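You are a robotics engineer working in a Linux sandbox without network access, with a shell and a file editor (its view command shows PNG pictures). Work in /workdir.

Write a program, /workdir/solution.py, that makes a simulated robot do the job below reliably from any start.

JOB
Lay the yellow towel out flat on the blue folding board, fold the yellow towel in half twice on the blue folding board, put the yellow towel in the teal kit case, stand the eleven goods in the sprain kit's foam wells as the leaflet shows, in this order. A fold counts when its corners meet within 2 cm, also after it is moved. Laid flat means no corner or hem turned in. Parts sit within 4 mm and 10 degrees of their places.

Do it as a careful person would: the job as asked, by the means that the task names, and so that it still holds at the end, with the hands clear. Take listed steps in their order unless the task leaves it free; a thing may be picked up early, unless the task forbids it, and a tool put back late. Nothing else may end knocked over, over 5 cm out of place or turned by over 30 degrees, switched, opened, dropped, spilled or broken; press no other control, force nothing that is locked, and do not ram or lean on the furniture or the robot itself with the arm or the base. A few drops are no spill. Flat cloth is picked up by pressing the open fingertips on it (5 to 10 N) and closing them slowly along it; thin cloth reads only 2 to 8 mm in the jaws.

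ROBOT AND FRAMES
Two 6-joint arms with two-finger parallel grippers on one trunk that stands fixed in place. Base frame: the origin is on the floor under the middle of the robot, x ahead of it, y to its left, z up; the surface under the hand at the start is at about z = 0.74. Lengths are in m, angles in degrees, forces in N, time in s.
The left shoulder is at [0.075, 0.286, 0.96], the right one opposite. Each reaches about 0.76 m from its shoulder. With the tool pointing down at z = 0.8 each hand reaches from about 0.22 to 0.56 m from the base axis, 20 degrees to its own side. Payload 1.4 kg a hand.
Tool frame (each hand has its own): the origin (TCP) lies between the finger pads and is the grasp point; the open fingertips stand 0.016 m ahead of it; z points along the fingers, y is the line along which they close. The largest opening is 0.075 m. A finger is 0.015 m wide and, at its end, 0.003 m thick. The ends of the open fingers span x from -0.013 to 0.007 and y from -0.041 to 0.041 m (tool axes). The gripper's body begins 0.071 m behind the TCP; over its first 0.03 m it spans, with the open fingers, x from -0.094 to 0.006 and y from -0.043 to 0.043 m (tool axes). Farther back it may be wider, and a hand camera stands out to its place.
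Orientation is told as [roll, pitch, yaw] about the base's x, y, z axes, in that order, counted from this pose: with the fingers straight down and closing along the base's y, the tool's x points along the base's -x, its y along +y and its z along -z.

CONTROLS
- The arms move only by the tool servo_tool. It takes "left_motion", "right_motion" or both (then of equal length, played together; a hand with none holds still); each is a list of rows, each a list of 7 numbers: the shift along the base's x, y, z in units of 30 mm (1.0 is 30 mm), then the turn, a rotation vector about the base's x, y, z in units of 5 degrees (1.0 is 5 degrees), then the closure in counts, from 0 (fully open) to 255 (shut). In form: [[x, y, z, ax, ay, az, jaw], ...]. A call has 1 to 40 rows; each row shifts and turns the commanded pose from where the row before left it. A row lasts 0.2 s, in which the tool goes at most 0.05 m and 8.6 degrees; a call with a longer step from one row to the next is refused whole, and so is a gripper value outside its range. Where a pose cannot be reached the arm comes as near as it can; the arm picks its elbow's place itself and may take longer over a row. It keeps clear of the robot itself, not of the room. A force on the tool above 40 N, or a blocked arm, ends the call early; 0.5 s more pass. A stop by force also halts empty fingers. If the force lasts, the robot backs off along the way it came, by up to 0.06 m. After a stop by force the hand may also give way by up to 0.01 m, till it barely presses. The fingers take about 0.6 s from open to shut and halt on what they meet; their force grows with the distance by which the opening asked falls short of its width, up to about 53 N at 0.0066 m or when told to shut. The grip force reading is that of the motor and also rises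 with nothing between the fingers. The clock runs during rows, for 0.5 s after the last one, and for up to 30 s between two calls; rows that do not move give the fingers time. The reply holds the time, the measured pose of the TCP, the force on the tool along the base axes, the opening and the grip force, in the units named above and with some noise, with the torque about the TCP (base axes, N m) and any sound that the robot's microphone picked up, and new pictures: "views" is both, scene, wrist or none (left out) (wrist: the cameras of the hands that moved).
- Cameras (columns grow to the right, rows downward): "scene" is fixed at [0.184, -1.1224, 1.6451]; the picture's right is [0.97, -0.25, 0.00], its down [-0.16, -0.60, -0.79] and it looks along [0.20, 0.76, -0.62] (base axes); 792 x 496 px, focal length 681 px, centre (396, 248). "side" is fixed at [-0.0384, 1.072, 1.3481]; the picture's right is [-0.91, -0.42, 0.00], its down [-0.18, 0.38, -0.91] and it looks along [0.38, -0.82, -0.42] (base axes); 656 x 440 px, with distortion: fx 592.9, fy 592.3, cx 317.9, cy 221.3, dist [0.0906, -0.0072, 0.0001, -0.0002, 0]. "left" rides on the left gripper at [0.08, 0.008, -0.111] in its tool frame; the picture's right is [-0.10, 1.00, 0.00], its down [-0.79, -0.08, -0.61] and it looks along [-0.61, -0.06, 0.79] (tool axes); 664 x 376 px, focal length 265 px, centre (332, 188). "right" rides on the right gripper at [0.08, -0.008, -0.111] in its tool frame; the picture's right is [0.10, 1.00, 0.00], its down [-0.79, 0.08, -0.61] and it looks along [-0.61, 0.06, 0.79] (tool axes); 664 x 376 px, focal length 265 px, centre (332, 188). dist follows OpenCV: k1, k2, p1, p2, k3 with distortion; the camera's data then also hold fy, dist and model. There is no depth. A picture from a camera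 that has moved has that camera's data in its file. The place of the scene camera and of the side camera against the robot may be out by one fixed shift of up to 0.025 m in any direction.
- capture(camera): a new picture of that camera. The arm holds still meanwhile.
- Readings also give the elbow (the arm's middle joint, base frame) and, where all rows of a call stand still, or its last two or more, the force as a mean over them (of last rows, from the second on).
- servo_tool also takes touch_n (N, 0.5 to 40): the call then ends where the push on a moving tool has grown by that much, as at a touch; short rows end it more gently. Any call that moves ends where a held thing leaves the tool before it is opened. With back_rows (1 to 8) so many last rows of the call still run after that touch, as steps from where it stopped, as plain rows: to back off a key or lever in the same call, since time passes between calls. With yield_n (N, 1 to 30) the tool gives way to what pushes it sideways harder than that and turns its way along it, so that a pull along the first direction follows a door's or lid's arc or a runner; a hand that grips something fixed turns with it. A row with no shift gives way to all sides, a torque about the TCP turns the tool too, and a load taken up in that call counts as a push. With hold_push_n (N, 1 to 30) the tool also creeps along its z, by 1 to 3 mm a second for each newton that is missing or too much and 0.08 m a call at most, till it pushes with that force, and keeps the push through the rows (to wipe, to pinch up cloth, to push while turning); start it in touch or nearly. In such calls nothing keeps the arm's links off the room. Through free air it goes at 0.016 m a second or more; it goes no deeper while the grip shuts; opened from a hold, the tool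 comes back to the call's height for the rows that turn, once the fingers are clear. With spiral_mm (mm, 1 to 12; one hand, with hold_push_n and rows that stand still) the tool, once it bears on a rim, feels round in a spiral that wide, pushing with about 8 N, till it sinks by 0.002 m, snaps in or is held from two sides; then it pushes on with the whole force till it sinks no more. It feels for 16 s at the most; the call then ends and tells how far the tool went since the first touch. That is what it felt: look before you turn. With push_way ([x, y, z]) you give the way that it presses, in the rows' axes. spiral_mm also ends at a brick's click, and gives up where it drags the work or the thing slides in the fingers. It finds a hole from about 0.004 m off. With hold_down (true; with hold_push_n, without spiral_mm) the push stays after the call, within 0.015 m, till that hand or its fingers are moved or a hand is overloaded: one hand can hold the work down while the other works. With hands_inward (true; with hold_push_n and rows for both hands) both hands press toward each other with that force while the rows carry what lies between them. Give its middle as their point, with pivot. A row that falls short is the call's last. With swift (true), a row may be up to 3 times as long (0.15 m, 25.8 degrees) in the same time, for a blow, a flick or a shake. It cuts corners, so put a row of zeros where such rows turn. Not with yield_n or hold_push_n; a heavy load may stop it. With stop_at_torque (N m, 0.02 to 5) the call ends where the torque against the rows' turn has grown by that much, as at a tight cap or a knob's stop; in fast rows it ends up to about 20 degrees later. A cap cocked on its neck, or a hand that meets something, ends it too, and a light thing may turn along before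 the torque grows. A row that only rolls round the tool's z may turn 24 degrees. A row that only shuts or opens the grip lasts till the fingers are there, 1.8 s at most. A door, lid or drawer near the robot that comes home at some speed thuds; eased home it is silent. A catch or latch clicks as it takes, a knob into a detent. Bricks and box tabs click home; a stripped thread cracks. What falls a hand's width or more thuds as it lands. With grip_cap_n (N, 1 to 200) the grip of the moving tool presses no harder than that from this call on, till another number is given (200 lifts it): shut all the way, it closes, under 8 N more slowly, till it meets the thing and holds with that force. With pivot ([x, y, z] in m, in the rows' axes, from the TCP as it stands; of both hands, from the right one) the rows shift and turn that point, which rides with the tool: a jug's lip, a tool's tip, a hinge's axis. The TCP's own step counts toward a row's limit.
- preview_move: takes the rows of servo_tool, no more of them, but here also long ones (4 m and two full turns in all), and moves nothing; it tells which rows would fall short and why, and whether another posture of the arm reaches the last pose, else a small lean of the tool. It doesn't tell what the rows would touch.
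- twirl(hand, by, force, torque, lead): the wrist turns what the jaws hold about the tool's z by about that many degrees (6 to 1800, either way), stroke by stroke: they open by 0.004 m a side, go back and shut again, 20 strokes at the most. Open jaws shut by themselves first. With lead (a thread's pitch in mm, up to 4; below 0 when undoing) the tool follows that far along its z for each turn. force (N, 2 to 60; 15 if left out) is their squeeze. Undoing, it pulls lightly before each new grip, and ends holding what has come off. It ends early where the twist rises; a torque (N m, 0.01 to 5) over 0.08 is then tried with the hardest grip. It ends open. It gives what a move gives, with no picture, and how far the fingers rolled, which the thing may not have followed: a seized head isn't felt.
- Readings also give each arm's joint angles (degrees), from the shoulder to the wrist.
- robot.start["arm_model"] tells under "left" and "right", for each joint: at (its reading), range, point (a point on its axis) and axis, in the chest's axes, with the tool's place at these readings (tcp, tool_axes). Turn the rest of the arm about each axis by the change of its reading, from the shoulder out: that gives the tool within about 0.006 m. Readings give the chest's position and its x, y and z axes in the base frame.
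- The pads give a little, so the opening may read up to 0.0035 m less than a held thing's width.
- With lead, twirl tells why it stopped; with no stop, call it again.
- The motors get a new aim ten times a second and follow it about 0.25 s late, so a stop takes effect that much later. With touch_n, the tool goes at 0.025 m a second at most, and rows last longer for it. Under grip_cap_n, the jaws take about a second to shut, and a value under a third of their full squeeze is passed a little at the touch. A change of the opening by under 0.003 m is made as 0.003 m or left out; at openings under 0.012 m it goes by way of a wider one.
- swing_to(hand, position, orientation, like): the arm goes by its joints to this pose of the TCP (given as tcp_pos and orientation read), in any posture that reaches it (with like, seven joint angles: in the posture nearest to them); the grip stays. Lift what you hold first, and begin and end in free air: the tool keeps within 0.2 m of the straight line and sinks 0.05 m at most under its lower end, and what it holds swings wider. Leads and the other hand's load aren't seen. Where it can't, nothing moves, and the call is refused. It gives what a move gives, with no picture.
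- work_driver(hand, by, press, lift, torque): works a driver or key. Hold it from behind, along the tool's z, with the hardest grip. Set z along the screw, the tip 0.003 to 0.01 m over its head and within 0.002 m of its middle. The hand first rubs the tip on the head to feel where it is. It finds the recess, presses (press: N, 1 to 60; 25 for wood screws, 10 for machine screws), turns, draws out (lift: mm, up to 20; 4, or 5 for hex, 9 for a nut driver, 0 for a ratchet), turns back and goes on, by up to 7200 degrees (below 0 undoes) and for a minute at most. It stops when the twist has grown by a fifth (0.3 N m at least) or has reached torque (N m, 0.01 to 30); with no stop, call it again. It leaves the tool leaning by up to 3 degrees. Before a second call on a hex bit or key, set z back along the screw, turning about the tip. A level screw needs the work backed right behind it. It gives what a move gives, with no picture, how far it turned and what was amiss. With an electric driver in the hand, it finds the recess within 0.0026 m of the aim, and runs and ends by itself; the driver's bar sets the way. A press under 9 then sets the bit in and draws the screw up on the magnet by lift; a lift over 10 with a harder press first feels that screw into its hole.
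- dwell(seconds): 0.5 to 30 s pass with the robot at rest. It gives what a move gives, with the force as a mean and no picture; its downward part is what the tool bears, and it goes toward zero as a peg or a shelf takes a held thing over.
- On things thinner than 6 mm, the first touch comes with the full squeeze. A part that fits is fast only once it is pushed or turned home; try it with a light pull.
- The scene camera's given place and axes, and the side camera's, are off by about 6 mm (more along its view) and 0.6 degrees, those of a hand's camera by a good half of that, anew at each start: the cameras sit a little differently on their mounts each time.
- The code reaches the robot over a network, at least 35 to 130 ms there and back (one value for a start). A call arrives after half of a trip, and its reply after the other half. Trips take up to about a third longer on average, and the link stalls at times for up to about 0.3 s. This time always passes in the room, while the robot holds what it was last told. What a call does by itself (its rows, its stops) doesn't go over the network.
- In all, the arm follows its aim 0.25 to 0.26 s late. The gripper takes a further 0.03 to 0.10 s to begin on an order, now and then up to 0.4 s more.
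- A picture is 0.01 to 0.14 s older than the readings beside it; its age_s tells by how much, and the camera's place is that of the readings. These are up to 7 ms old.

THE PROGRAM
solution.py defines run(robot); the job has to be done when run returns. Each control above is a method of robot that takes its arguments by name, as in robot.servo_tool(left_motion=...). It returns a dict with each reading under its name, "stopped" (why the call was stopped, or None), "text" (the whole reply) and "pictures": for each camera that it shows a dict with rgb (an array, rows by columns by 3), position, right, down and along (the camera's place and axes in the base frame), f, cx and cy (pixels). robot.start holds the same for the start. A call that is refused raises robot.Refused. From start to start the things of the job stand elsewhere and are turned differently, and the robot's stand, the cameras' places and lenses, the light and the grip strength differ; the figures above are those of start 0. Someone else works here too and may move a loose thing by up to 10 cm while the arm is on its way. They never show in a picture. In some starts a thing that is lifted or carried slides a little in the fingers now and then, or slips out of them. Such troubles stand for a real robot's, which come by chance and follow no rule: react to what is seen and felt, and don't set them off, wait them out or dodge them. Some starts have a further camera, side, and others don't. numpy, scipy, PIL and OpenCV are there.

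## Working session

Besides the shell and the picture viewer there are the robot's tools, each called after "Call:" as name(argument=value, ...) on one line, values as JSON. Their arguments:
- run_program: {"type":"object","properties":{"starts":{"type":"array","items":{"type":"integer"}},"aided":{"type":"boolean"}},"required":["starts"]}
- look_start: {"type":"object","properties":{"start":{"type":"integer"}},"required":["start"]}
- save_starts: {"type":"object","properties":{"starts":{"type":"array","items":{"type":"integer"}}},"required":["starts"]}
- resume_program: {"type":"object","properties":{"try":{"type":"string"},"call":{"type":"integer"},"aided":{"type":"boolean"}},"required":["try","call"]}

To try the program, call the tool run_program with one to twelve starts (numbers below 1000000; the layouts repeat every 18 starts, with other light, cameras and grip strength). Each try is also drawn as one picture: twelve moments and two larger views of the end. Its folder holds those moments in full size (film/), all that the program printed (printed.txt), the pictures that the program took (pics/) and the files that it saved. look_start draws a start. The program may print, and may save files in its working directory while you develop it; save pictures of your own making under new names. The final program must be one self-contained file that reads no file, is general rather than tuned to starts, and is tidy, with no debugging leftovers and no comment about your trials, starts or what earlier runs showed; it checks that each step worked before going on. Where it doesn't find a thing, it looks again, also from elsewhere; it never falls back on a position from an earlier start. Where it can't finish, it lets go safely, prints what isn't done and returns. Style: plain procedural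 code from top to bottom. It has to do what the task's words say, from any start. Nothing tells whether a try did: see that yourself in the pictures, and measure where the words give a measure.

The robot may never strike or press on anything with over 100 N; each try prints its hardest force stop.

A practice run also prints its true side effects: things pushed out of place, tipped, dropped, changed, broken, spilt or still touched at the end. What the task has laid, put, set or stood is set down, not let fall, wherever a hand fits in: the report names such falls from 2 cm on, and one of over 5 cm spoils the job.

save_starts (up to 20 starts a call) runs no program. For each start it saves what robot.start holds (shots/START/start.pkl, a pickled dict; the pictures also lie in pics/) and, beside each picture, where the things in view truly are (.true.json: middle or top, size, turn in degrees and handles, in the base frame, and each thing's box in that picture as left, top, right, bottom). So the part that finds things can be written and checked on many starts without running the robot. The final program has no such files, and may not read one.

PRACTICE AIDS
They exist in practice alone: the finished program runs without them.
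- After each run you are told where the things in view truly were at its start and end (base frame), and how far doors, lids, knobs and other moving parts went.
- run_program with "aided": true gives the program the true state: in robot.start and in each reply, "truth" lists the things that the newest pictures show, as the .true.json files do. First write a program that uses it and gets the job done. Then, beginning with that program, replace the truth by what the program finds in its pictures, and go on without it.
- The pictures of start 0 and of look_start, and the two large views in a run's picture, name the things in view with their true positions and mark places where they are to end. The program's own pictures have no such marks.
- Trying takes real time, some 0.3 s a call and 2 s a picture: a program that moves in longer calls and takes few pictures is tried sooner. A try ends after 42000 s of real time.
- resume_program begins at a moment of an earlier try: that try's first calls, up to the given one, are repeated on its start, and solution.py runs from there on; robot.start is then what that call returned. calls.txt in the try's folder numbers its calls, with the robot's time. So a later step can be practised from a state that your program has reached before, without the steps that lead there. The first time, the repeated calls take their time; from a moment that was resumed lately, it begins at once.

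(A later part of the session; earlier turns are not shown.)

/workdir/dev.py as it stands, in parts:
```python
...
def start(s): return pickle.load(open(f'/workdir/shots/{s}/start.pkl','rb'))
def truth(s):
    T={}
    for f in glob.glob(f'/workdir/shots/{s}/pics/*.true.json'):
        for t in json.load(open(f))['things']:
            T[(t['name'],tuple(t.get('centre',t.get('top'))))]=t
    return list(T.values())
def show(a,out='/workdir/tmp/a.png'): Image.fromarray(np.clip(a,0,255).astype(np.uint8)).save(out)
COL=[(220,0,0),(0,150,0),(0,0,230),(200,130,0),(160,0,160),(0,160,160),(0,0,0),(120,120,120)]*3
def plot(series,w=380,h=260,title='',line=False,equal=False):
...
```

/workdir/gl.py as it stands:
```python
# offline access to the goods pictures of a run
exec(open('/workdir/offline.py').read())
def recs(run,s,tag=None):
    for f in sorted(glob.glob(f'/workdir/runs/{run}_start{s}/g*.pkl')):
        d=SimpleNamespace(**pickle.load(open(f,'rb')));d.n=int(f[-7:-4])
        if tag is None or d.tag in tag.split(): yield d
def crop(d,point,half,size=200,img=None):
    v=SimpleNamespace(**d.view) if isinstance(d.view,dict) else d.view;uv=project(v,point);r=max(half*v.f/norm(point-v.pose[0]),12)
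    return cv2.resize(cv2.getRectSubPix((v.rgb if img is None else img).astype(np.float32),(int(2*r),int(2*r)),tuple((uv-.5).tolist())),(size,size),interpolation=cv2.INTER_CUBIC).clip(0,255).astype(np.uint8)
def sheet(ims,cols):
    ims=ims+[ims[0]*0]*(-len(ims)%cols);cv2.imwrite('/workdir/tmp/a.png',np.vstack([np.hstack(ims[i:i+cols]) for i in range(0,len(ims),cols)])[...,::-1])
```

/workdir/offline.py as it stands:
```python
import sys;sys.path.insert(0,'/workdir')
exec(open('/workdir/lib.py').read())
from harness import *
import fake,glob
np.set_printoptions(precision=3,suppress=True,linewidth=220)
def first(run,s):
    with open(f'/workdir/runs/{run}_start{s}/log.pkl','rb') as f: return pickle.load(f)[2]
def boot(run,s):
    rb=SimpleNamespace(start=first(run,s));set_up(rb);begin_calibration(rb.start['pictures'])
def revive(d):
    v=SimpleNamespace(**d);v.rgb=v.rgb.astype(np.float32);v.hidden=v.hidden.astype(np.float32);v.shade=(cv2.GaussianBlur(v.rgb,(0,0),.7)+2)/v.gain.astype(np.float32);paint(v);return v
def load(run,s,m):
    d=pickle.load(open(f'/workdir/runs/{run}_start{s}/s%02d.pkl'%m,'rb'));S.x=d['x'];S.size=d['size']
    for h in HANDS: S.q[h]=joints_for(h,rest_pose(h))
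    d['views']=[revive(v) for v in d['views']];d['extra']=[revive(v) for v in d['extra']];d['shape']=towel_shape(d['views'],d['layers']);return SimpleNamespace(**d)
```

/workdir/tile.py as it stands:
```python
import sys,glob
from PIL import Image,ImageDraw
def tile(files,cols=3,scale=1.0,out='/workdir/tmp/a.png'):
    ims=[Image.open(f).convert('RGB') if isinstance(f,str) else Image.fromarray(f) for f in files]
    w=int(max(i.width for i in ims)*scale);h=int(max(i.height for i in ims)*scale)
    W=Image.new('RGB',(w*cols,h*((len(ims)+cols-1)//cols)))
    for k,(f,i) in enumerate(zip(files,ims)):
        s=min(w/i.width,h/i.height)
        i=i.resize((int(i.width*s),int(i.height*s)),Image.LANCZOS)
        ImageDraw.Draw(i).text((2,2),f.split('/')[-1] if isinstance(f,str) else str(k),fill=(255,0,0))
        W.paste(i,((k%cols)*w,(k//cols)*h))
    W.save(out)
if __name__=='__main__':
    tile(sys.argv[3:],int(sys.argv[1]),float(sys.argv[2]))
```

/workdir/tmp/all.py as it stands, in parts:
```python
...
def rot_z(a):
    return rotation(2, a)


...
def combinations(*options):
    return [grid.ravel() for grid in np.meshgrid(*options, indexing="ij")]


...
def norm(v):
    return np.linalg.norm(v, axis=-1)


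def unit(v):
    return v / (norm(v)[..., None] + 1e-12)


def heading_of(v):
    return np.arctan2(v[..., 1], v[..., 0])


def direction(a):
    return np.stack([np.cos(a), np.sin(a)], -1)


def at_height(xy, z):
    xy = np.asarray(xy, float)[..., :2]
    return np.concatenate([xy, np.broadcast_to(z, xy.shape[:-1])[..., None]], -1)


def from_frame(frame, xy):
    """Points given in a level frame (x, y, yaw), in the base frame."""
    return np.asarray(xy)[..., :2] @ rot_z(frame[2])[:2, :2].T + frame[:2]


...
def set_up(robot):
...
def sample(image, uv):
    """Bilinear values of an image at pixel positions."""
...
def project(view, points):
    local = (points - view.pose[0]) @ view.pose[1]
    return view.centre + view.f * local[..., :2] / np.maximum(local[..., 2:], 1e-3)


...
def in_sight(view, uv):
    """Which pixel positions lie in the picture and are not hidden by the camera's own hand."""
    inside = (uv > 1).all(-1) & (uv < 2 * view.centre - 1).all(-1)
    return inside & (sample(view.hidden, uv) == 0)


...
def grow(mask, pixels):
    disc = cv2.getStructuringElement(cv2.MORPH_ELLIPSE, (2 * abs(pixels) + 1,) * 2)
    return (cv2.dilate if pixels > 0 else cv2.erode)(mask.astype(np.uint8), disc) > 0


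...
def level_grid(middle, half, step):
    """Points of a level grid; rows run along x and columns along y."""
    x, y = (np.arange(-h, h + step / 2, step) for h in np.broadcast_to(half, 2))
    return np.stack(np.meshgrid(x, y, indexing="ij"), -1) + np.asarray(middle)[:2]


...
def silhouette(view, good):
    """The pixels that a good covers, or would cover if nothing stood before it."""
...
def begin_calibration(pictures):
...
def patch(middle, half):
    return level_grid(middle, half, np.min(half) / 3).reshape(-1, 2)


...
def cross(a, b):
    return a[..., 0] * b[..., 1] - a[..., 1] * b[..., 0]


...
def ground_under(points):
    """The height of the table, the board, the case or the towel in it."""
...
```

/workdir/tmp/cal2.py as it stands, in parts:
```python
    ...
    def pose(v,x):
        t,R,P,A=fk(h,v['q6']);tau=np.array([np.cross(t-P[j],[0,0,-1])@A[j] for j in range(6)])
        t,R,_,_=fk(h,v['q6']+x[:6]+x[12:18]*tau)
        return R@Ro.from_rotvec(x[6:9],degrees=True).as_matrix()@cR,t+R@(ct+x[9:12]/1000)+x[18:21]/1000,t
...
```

```bash
cd /workdir && cat fake.py harness.py && cat > tmp/v1.py <<'E'
exec(open('/workdir/gl.py').read())
ims=[]
for s in (0,7,14):
    R=list(recs('022',s,'survey'))
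    ims+= [R[0].view['rgb'],R[1].view['rgb']]
sheet(ims,2)
for t in R[1].T: print({k:v for k,v in t.items() if k not in('own_corners',)})
E
python3 tmp/v1.py | cut -c1-300
```

```text
"""dev: kinematic stand-in for the robot to catch code errors; pictures are the start's"""
import sys;sys.path.insert(0,'/workdir')
import pickle,numpy as np
from scipy.spatial.transform import Rotation as Ro
THICK=[.003]
class Fake:
    Refused=RuntimeError
    def __init__(s,n): s.start=pickle.load(open(f'/workdir/shots/{n}/start.pkl','rb'));s.r=dict(s.start);s.r['stopped']=None
    def servo_tool(s,**kw):
        r=dict(s.r);r['pictures']={};r['text']=''
        for h in('left','right'):
            for row in kw.get(h+'_motion',[]):
                r[h+'_tcp_pos']=list(np.array(r[h+'_tcp_pos'])+np.array(row[:3])*.03)
                r[h+'_orientation']=list((Ro.from_rotvec(np.array(row[3:6])*5,degrees=True)*Ro.from_euler('xyz',r[h+'_orientation'],degrees=True)).as_euler('xyz',degrees=True))
                r[h+'_gripper_width']=max(THICK[0],.075*(1-row[6]/255))
        for h in('left','right'):
            if h+'_motion' in kw and 'hold_push_n' in kw: r[h+'_tcp_pos'][2]+=.02
        r['clock']+=.5+.2*len(kw.get('left_motion') or kw['right_motion']);s.r=r;return r
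    def capture(s,camera): return {'pictures':{camera:s.start['pictures'][camera]},'stopped':None}
import pickle,time,json
class Rec:
    """dev only: logs calls"""
    def __init__(s,robot):
        s.r=robot;s.start=robot.start;s.Refused=robot.Refused;s.n=0;s.f=open('log.pkl','wb');pickle.dump(('start',{},robot.start),s.f);s.t0=time.time();s.truth=robot.start.get('truth')
    def __getattr__(s,name):
        def call(**kw):
            r=getattr(s.r,name)(**kw);s.n+=1
            q=dict(r);q['real']=time.time()-s.t0
            if r.get('truth'): s.truth=r['truth']
            pickle.dump((name,kw,q),s.f);s.f.flush()
            if r.get('stopped'): print('   call',s.n,'stopped:',r['stopped'])
            return r
        return call
def readlog(path):
    out=[]
    with open(path,'rb') as f:
        while True:
            try: out.append(pickle.load(f))
            except EOFError: return out
{'name': 'yellow towel', 'centre': [0.513, 0.331, 0.762], 'corners': [[0.607, 0.42, 0.757], [0.478, 0.426, 0.765], [0.435, 0.265, 0.755], [0.606, 0.186, 0.749]], 'top_z': 0.808, 'lies_open': 0.47}
{'name': 'blue folding board', 'top': [0.455, 0.3, 0.746], 'size': [0.416, 0.376], 'yaw': -90.0}
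{'name': 'teal kit case', 'top': [0.396, -0.038, 0.744], 'size': [0.212, 0.204], 'yaw': -100.0}
{'name': 'teal kit case', 'centre': [0.458, -0.049, 0.752], 'size': [0.222, 0.338, 0.024], 'yaw': -100.0, 'tilt': 0, 'foot_top_z': [0.74, 0.764]}
{'name': 'beige crepe bandage', 'centre': [0.277, -0.23, 0.765], 'size': [0.042, 0.042, 0.05], 'yaw': -90.0, 'tilt': 0, 'foot_top_z': [0.74, 0.79]}
{'name': 'beige crepe bandage', 'centre': [0.544, -0.308, 0.765], 'size': [0.042, 0.042, 0.05], 'yaw': 160.0, 'tilt': 0, 'foot_top_z': [0.74, 0.79]}
{'name': 'blue spray can', 'centre': [0.62, -0.284, 0.785], 'size': [0.035, 0.035, 0.09], 'yaw': -47.0, 'tilt': 0, 'foot_top_z': [0.74, 0.83]}
{'name': 'green balm jar', 'centre': [0.439, -0.439, 0.76], 'size': [0.039, 0.039, 0.041], 'yaw': 28.0, 'tilt': 0, 'foot_top_z': [0.74, 0.781]}
{'name': 'white strapping roll', 'centre': [0.468, -0.23, 0.752], 'size': [0.042, 0.042, 0.025], 'yaw': -80.0, 'tilt': 0, 'foot_top_z': [0.74, 0.765]}
{'name': 'white strapping roll', 'centre': [0.325, -0.32, 0.752], 'size': [0.042, 0.042, 0.025], 'yaw': -125.0, 'tilt': 0, 'foot_top_z': [0.74, 0.765]}
{'name': 'red plaster box', 'centre': [0.531, -0.378, 0.767], 'size': [0.022, 0.04, 0.055], 'yaw': 97.0, 'tilt': 0, 'foot_top_z': [0.74, 0.795]}
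{'name': 'pink saline vial', 'centre': [0.553, -0.232, 0.766], 'size': [0.016, 0.016, 0.052], 'yaw': 160.0, 'tilt': 0, 'foot_top_z': [0.74, 0.792]}
{'name': 'pink saline vial', 'centre': [0.364, -0.221, 0.766], 'size': [0.016, 0.016, 0.052], 'yaw': -22.0, 'tilt': 0, 'foot_top_z': [0.74, 0.792]}
{'name': 'pink saline vial', 'centre': [0.415, -0.216, 0.766], 'size': [0.016, 0.016, 0.052], 'yaw': -179.0, 'tilt': 0, 'foot_top_z': [0.74, 0.792]}
{'name': 'pink saline vial', 'centre': [0.476, -0.292, 0.766], 'size': [0.016, 0.016, 0.052], 'yaw': 101.0, 'tilt': 0, 'foot_top_z': [0.74, 0.792]}
```

View /workdir/tmp/a.png

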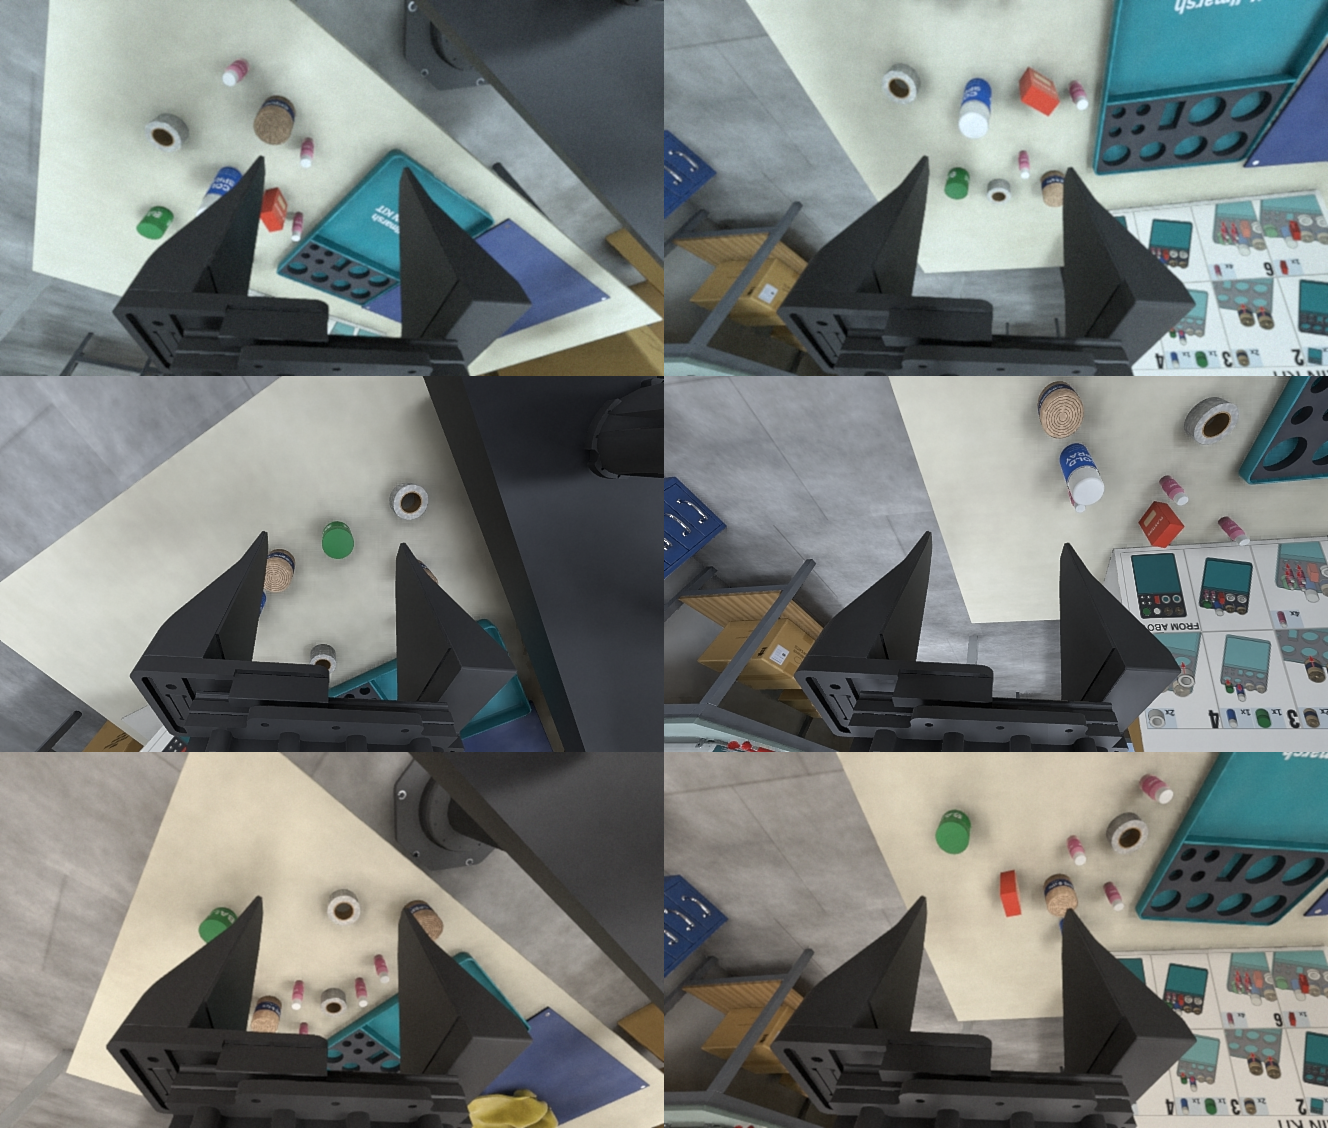

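```bash
cd /workdir && cat > tmp/v2.py <<'E'
exec(open('/workdir/gl.py').read())
ims=[]
for s,idx in ((2,(0,2,3,4,6,7)),(14,(1,2,3,5,6,9))):
  for tag in ('above','well','after'):
    R=[d for d in recs('022',s,tag)]
    seen=set()
    for k in GOODS:
        d=[d for d in R if d.kind==k]
        if not d: ims.append(np.zeros((220,220,3),np.uint8));continue
        d=d[0];ims.append(np.ascontiguousarray(d.view['rgb'][30:250,222:442]))
sheet(ims,6)
E
python3 tmp/v2.py
```

```text
(no output)
```

View /workdir/tmp/a.png

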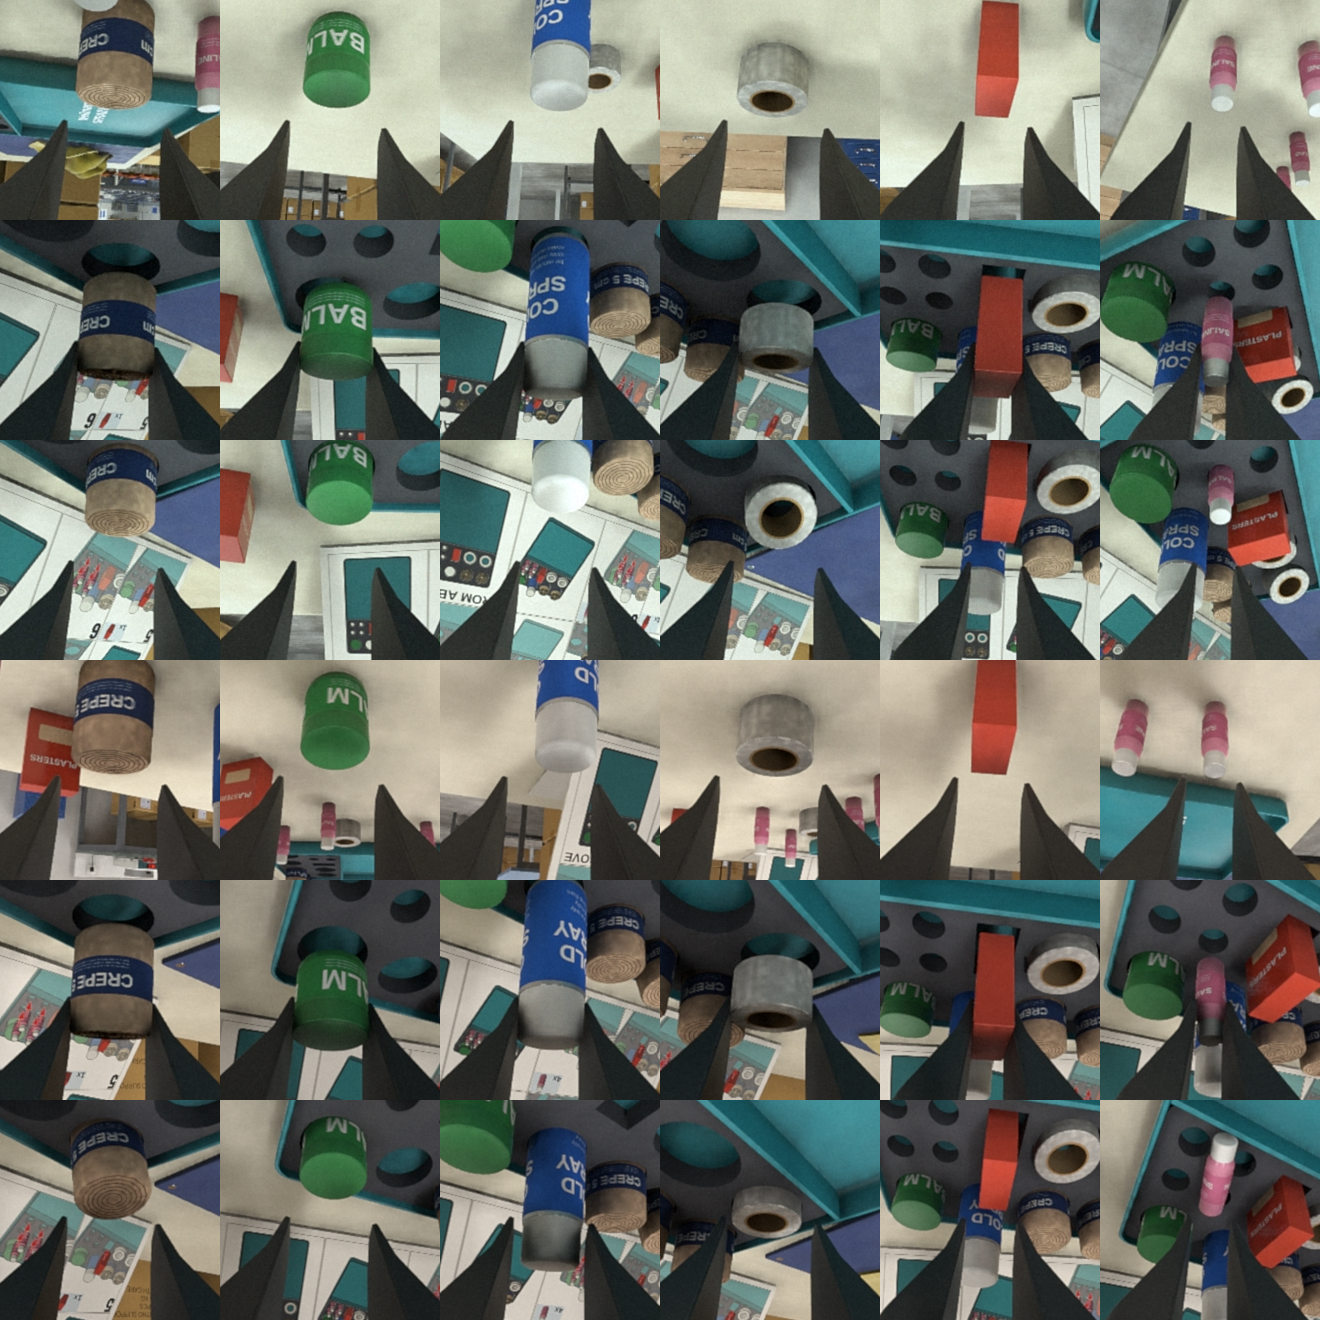

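```bash
cd /workdir && cat >> gl.py <<'E'
STARTS22=[0,1,2,3,4,6,7,9,10,14,16,17]
def truths(d,case=[None]):
    """true goods of a record in my frame"""
    c=[t for t in d.T if t['name']=='teal kit case' and 'centre' in t]
    if c: case[0]=np.array(c[0]['centre'][:2])
    out=[]
    for t in d.T:
        k=t['name'].split()[-1]
        if k in GOODS and case[0] is not None:
            p=at_height(from_frame(np.r_[d.x[CASE][:2],d.x[BOARD][2]],np.array(t['centre'][:2])-case[0]),t['centre'][2])
            out.append(SimpleNamespace(kind=k,foot=p-GOODS[k][1]/2*UP,axes=rot_z((t['yaw']+90)*DEG+d.x[BOARD][2]),tilt=t['tilt'],centre=p,t=t))
    return out
E
cat > tmp/v3.py <<'E'
exec(open('/workdir/gl.py').read())
# side elevations of each kind, sampled on the cylinder surface facing the camera
ims=[]
for k in GOODS:
  n=0
  for s in STARTS22:
    for d in recs('022',s,'above'):
        if d.kind!=k or n>=8: continue
        G=[g for g in truths(d) if g.kind==k and norm(g.foot-d.target.foot)<.01 and g.tilt<3]
        if not G: continue
        g=G[0];v=revive(d.view);R,H=GOODS[k];f=unit(at_height(v.pose[0]-g.foot,0.));r=np.cross(UP,f)
        if not in_sight(v,project(v,g.foot+f*R)[None])[0]: continue
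        z,y=np.meshgrid(np.arange(.1,-.01,-.0005),np.arange(-.03,.03,.0004),indexing='ij')
        P=g.foot+y[...,None]*r+z[...,None]*UP+f*np.sqrt(np.maximum(R*R-y*y,0))[...,None]
        im=(sample(v.shade,project(v,P))*200).clip(0,255).astype(np.uint8).copy()
        for zz in range(0,100,10): cv2.line(im,(0,200-2*zz),(8,200-2*zz),(255,0,0))
        cv2.rectangle(im,(int(75-R/.0004),200),(int(75+R/.0004),int(200-H/.0005)),(255,255,0));ims.append(im);n+=1;break
  ims+=[ims[0]*0]*(8-n)
sheet(ims,8)
E
python3 tmp/v3.py
```

```text
(no output)
```

View /workdir/tmp/a.png

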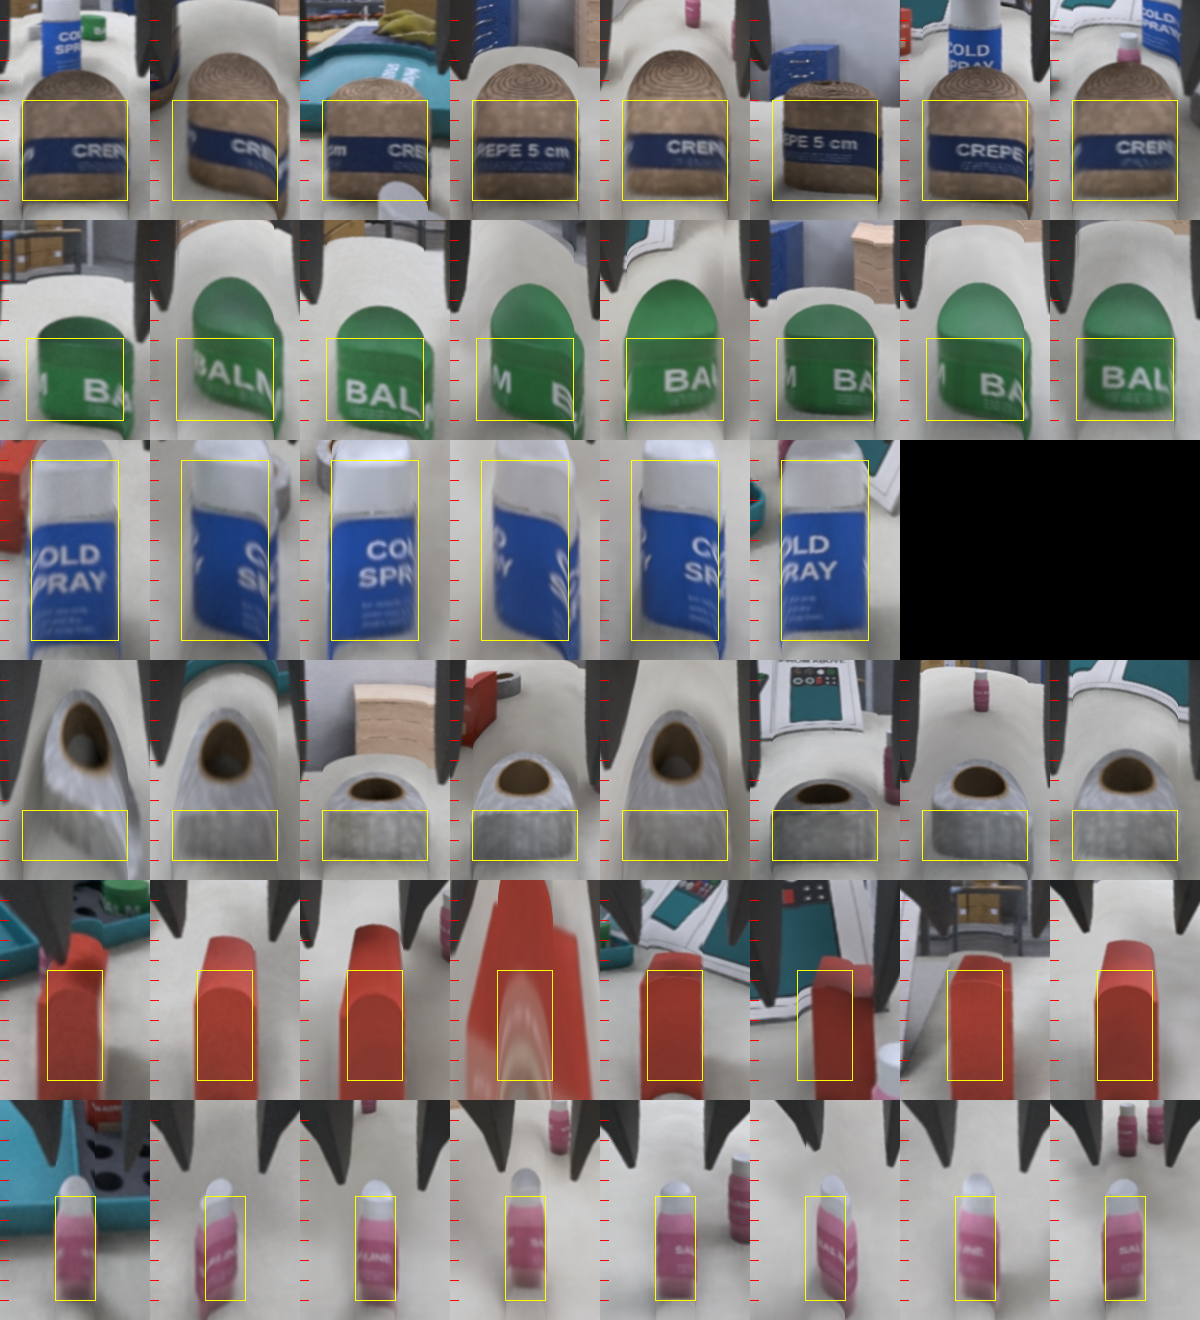

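```bash
cd /workdir && cat > tmp/c1.py <<'E'
exec(open('/workdir/gl.py').read())
import dev
parts={'bandage':[('beige',.035,.047),('beige',.003,.009),('navy',.014,.017),('beige','top',.015)],'jar':[('green',.028,.038),('green',.005,.009),('green','top',.014)],'can':[('blue',.005,.02),('blue',.052,.057),('white',.068,.086),('white','top',.011)],'roll':[('grey',.004,.021),('brown','top',.008),('white','ring',.017)],'box':[('red',.01,.03),('red','top',.006)],'vial':[('pink',.008,.02),('pink',.032,.04),('white','top',.003)]}
D={}
for s in STARTS22:
  for d in recs('022',s,'case survey scene above well after final wellscene'):
    v=revive(d.view);G=truths(d)
    F=np.dstack([v.warm,v.cool,np.log(v.light)])
    cov=np.zeros(v.light.shape,bool)
    G.sort(key=lambda g:norm(g.centre-v.pose[0]))
    for g in G:
        if g.tilt>4: continue
        R,H=GOODS[g.kind];f=heading_of(v.pose[0]-g.foot);dist=norm(g.centre-v.pose[0])
        if not d.view['located'] and R<.012: continue
        for name,a,b in parts[g.kind]:
            if a=='top': P=g.foot+at_height(patch((0,0),b*.7),H)
            elif a=='ring': P=g.foot+at_height(b*direction(np.arange(20)*.314),H)
            else:
                an,z=combinations(f+np.linspace(-.5,.5,7),np.linspace(a,b,5));P=g.foot+at_height(R*direction(an),z)
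            if a in('top','ring') and v.pose[0][2]-g.foot[2]-H<.4*dist: continue
            P=P[P[:,2]>ground_under(P)+.004];uv=project(v,P);ok=in_sight(v,uv)&(sample(cov,uv)==0)
            if ok.sum()>.7*len(ok) and len(ok)>8: D.setdefault(name,[]).append(np.r_[np.median(sample(F,uv[ok]),0),dist,s,d.tag=='well' and g.kind==d.kind,v.camera=='scene'])
        cov|=grow(silhouette(v,g),3)
    S.x=d.x
    for name,P in (('table',at_height(level_grid((.45,-.4),(.2,.15),.03),TABLE_Z)),('foam',at_height(from_frame(d.x[CASE],[(.105,.053),(.105,0),(.105,-.105),(.05,.053),(.05,.0),(.16,.053),(.16,-.053),(.11,-.04)]),FOAM_Z)),('teal',at_height(from_frame(d.x[CASE],level_grid((-.03,0),(.03,.06),.03)),FLOOR_Z)),('board',at_height(from_frame(d.x[BOARD],level_grid((0,-.19),(.15,.005),.05)),BOARD_Z))):
        uv=project(v,P.reshape(-1,3));ok=in_sight(v,uv)&(sample(grow(cov,5),uv)==0)
        for f in sample(F,uv[ok])[::3]: D.setdefault(name,[]).append(np.r_[f,0,s,0,v.camera=='scene'])
    if False: pass
D={k:np.array(a) for k,a in D.items()};pickle.dump(D,open('tmp/cs.pkl','wb'))
for k,a in D.items(): print(k,len(a),*[np.percentile(a[:,i],[3,25,50,75,97]).round(2) for i in range(3)])
ks=list(D)
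dev.COL[:]=[dict(beige=(200,150,90),navy=(0,0,90),green=(0,170,0),blue=(0,90,255),white=(180,180,180),grey=(110,110,110),brown=(110,60,0),red=(255,0,0),pink=(255,110,200),table=(220,210,0),foam=(0,0,0),teal=(0,170,170),board=(130,60,200))[k] for k in ks]
cl=lambda a:np.clip(a,-2.5,2)
dev.show(np.hstack([dev.plot([(cl(D[k][:,0]),cl(D[k][:,1])) for k in ks],700,700,'warm,cool'),dev.plot([(cl(D[k][abs(D[k][:,0])<.45,1]).clip(-.7,.9),D[k][abs(D[k][:,0])<.45,2]) for k in ks],700,700,'cool,light')]))
E
sed -i 's/    v=revive(d.view);G=truths(d)/    v=revive(d.view);G=truths(d);S.x=d.x/' tmp/c1.py; time python3 tmp/c1.py
```

```text
red 364 [0.34 0.74 0.9  0.96 1.12] [-0.26 -0.19 -0.16 -0.12  0.01] [-1.98 -1.53 -1.14 -0.95 -0.66]
pink 1184 [0.22 0.41 0.43 0.46 0.55] [0.08 0.2  0.22 0.25 0.29] [-1.36 -1.06 -0.92 -0.75 -0.53]
white 1245 [-0.05 -0.03 -0.02 -0.01  0.01] [0.   0.05 0.06 0.07 0.09] [-1.52 -0.29 -0.12  0.03  0.15]
beige 947 [0.05 0.12 0.14 0.15 0.17] [-0.19 -0.12 -0.11 -0.09  0.01] [-1.42 -1.01 -0.8  -0.55 -0.3 ]
navy 165 [-0.2  -0.    0.04  0.08  0.14] [-0.12  0.05  0.1   0.18  0.43] [-1.62 -1.39 -1.26 -1.16 -0.97]
green 606 [-0.95 -0.76 -0.68 -0.58 -0.19] [-0.53 -0.46 -0.43 -0.36 -0.15] [-1.55 -1.09 -0.84 -0.62 -0.38]
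grey 242 [-0.08 -0.02 -0.    0.01  0.03] [-0.04 -0.    0.01  0.03  0.09] [-1.4  -0.79 -0.65 -0.53 -0.4 ]
brown 343 [-0.02  0.19  0.21  0.23  0.29] [-0.49 -0.37 -0.32 -0.29  0.07] [-2.36 -1.82 -1.68 -1.52 -1.14]
table 6569 [-0.02 -0.    0.    0.01  0.04] [-0.04 -0.02 -0.01  0.    0.08] [-1.01 -0.17 -0.07 -0.01  0.07]
foam 589 [-0.72 -0.09 -0.05 -0.04 -0.01] [0.1  0.13 0.14 0.16 0.18] [-1.82 -1.32 -1.06 -0.94 -0.65]
teal 971 [-0.86 -0.72 -0.65 -0.54 -0.02] [0.06 0.14 0.15 0.16 0.18] [-1.49 -0.37 -0.31 -0.24 -0.13]
board 594 [-1.13 -0.68 -0.16 -0.14 -0.01] [0.06 0.18 0.37 0.44 0.48] [-1.67 -1.13 -0.9  -0.75 -0.51]
blue 387 [-0.9  -0.78 -0.69 -0.52 -0.25] [0.32 0.6  0.7  0.74 0.77] [-1.51 -1.32 -1.19 -1.09 -0.86]
real	0m12.963s
user	0m12.626s
sys	0m0.456s
```

View /workdir/tmp/a.png

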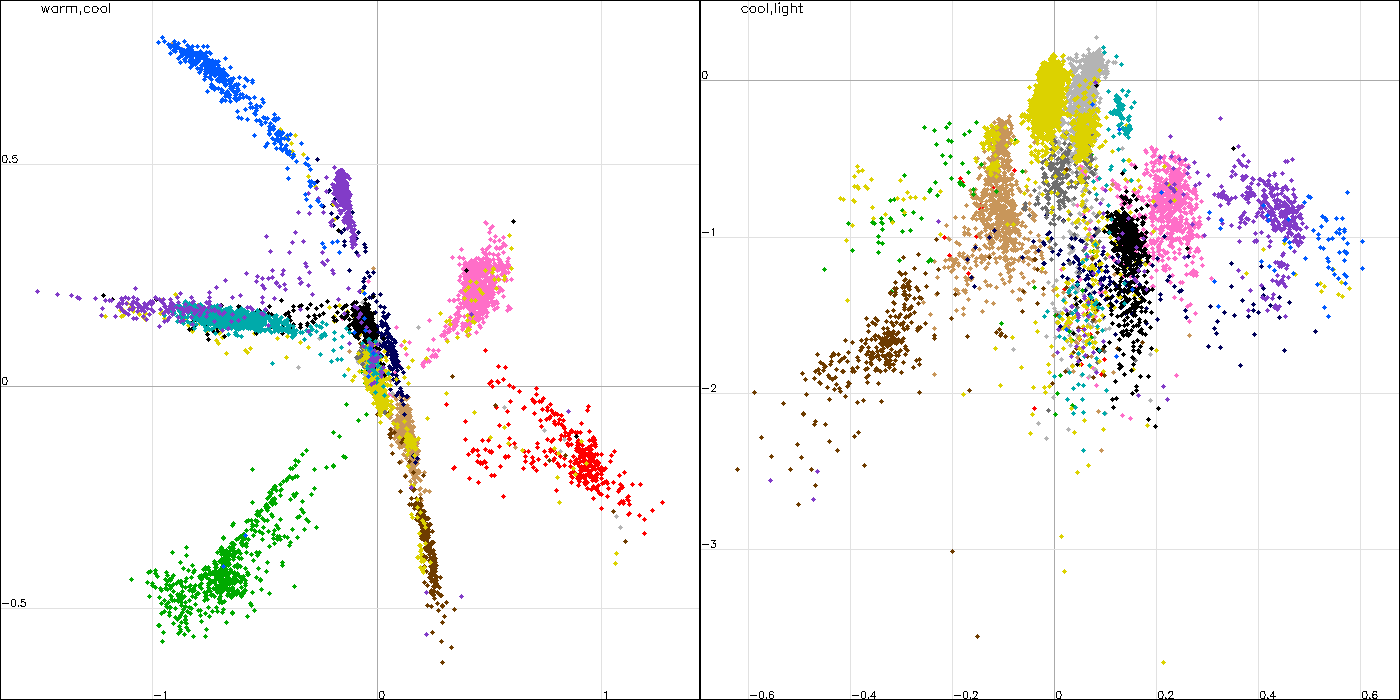

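```bash
cd /workdir && cat > tmp/v4.py <<'E'
exec(open('/workdir/gl.py').read())
import dev
ims=[]
for s in range(18):
    st=dev.start(s);set_up(SimpleNamespace(start=st));V=begin_calibration(st['pictures']);v=V[0]
    g=level_grid((.5,-.1),(.45,.6),.004)[::-1,::-1];uv=project(v,at_height(g,TABLE_Z));im=(sample(v.shade,uv)*200).clip(0,255).astype(np.uint8).copy()
    px=lambda p:tuple(np.round((g[0,0]-np.asarray(p)[:2])[::-1]/.004).astype(int).tolist())
    x=S.x[0]+BOARD_HALF[0]+.02;cv2.line(im,px((x,.5)),px((x,-.7)),(255,0,0))
    for y in np.arange(-.6,.5,.1): cv2.line(im,px((.95,y)),px((.93,y)),(255,0,0) if abs(y)<.01 else (0,0,255))
    for t in dev.truth(s):
        if t['name'].split()[-1] in GOODS: cv2.circle(im,px(t['centre']),3,(0,0,0))
    cv2.putText(im,'%d'%s,(3,12),0,.42,(255,80,80));ims.append(im)
sheet(ims,5)
E
python3 tmp/v4.py
```

```text
(no output)
```

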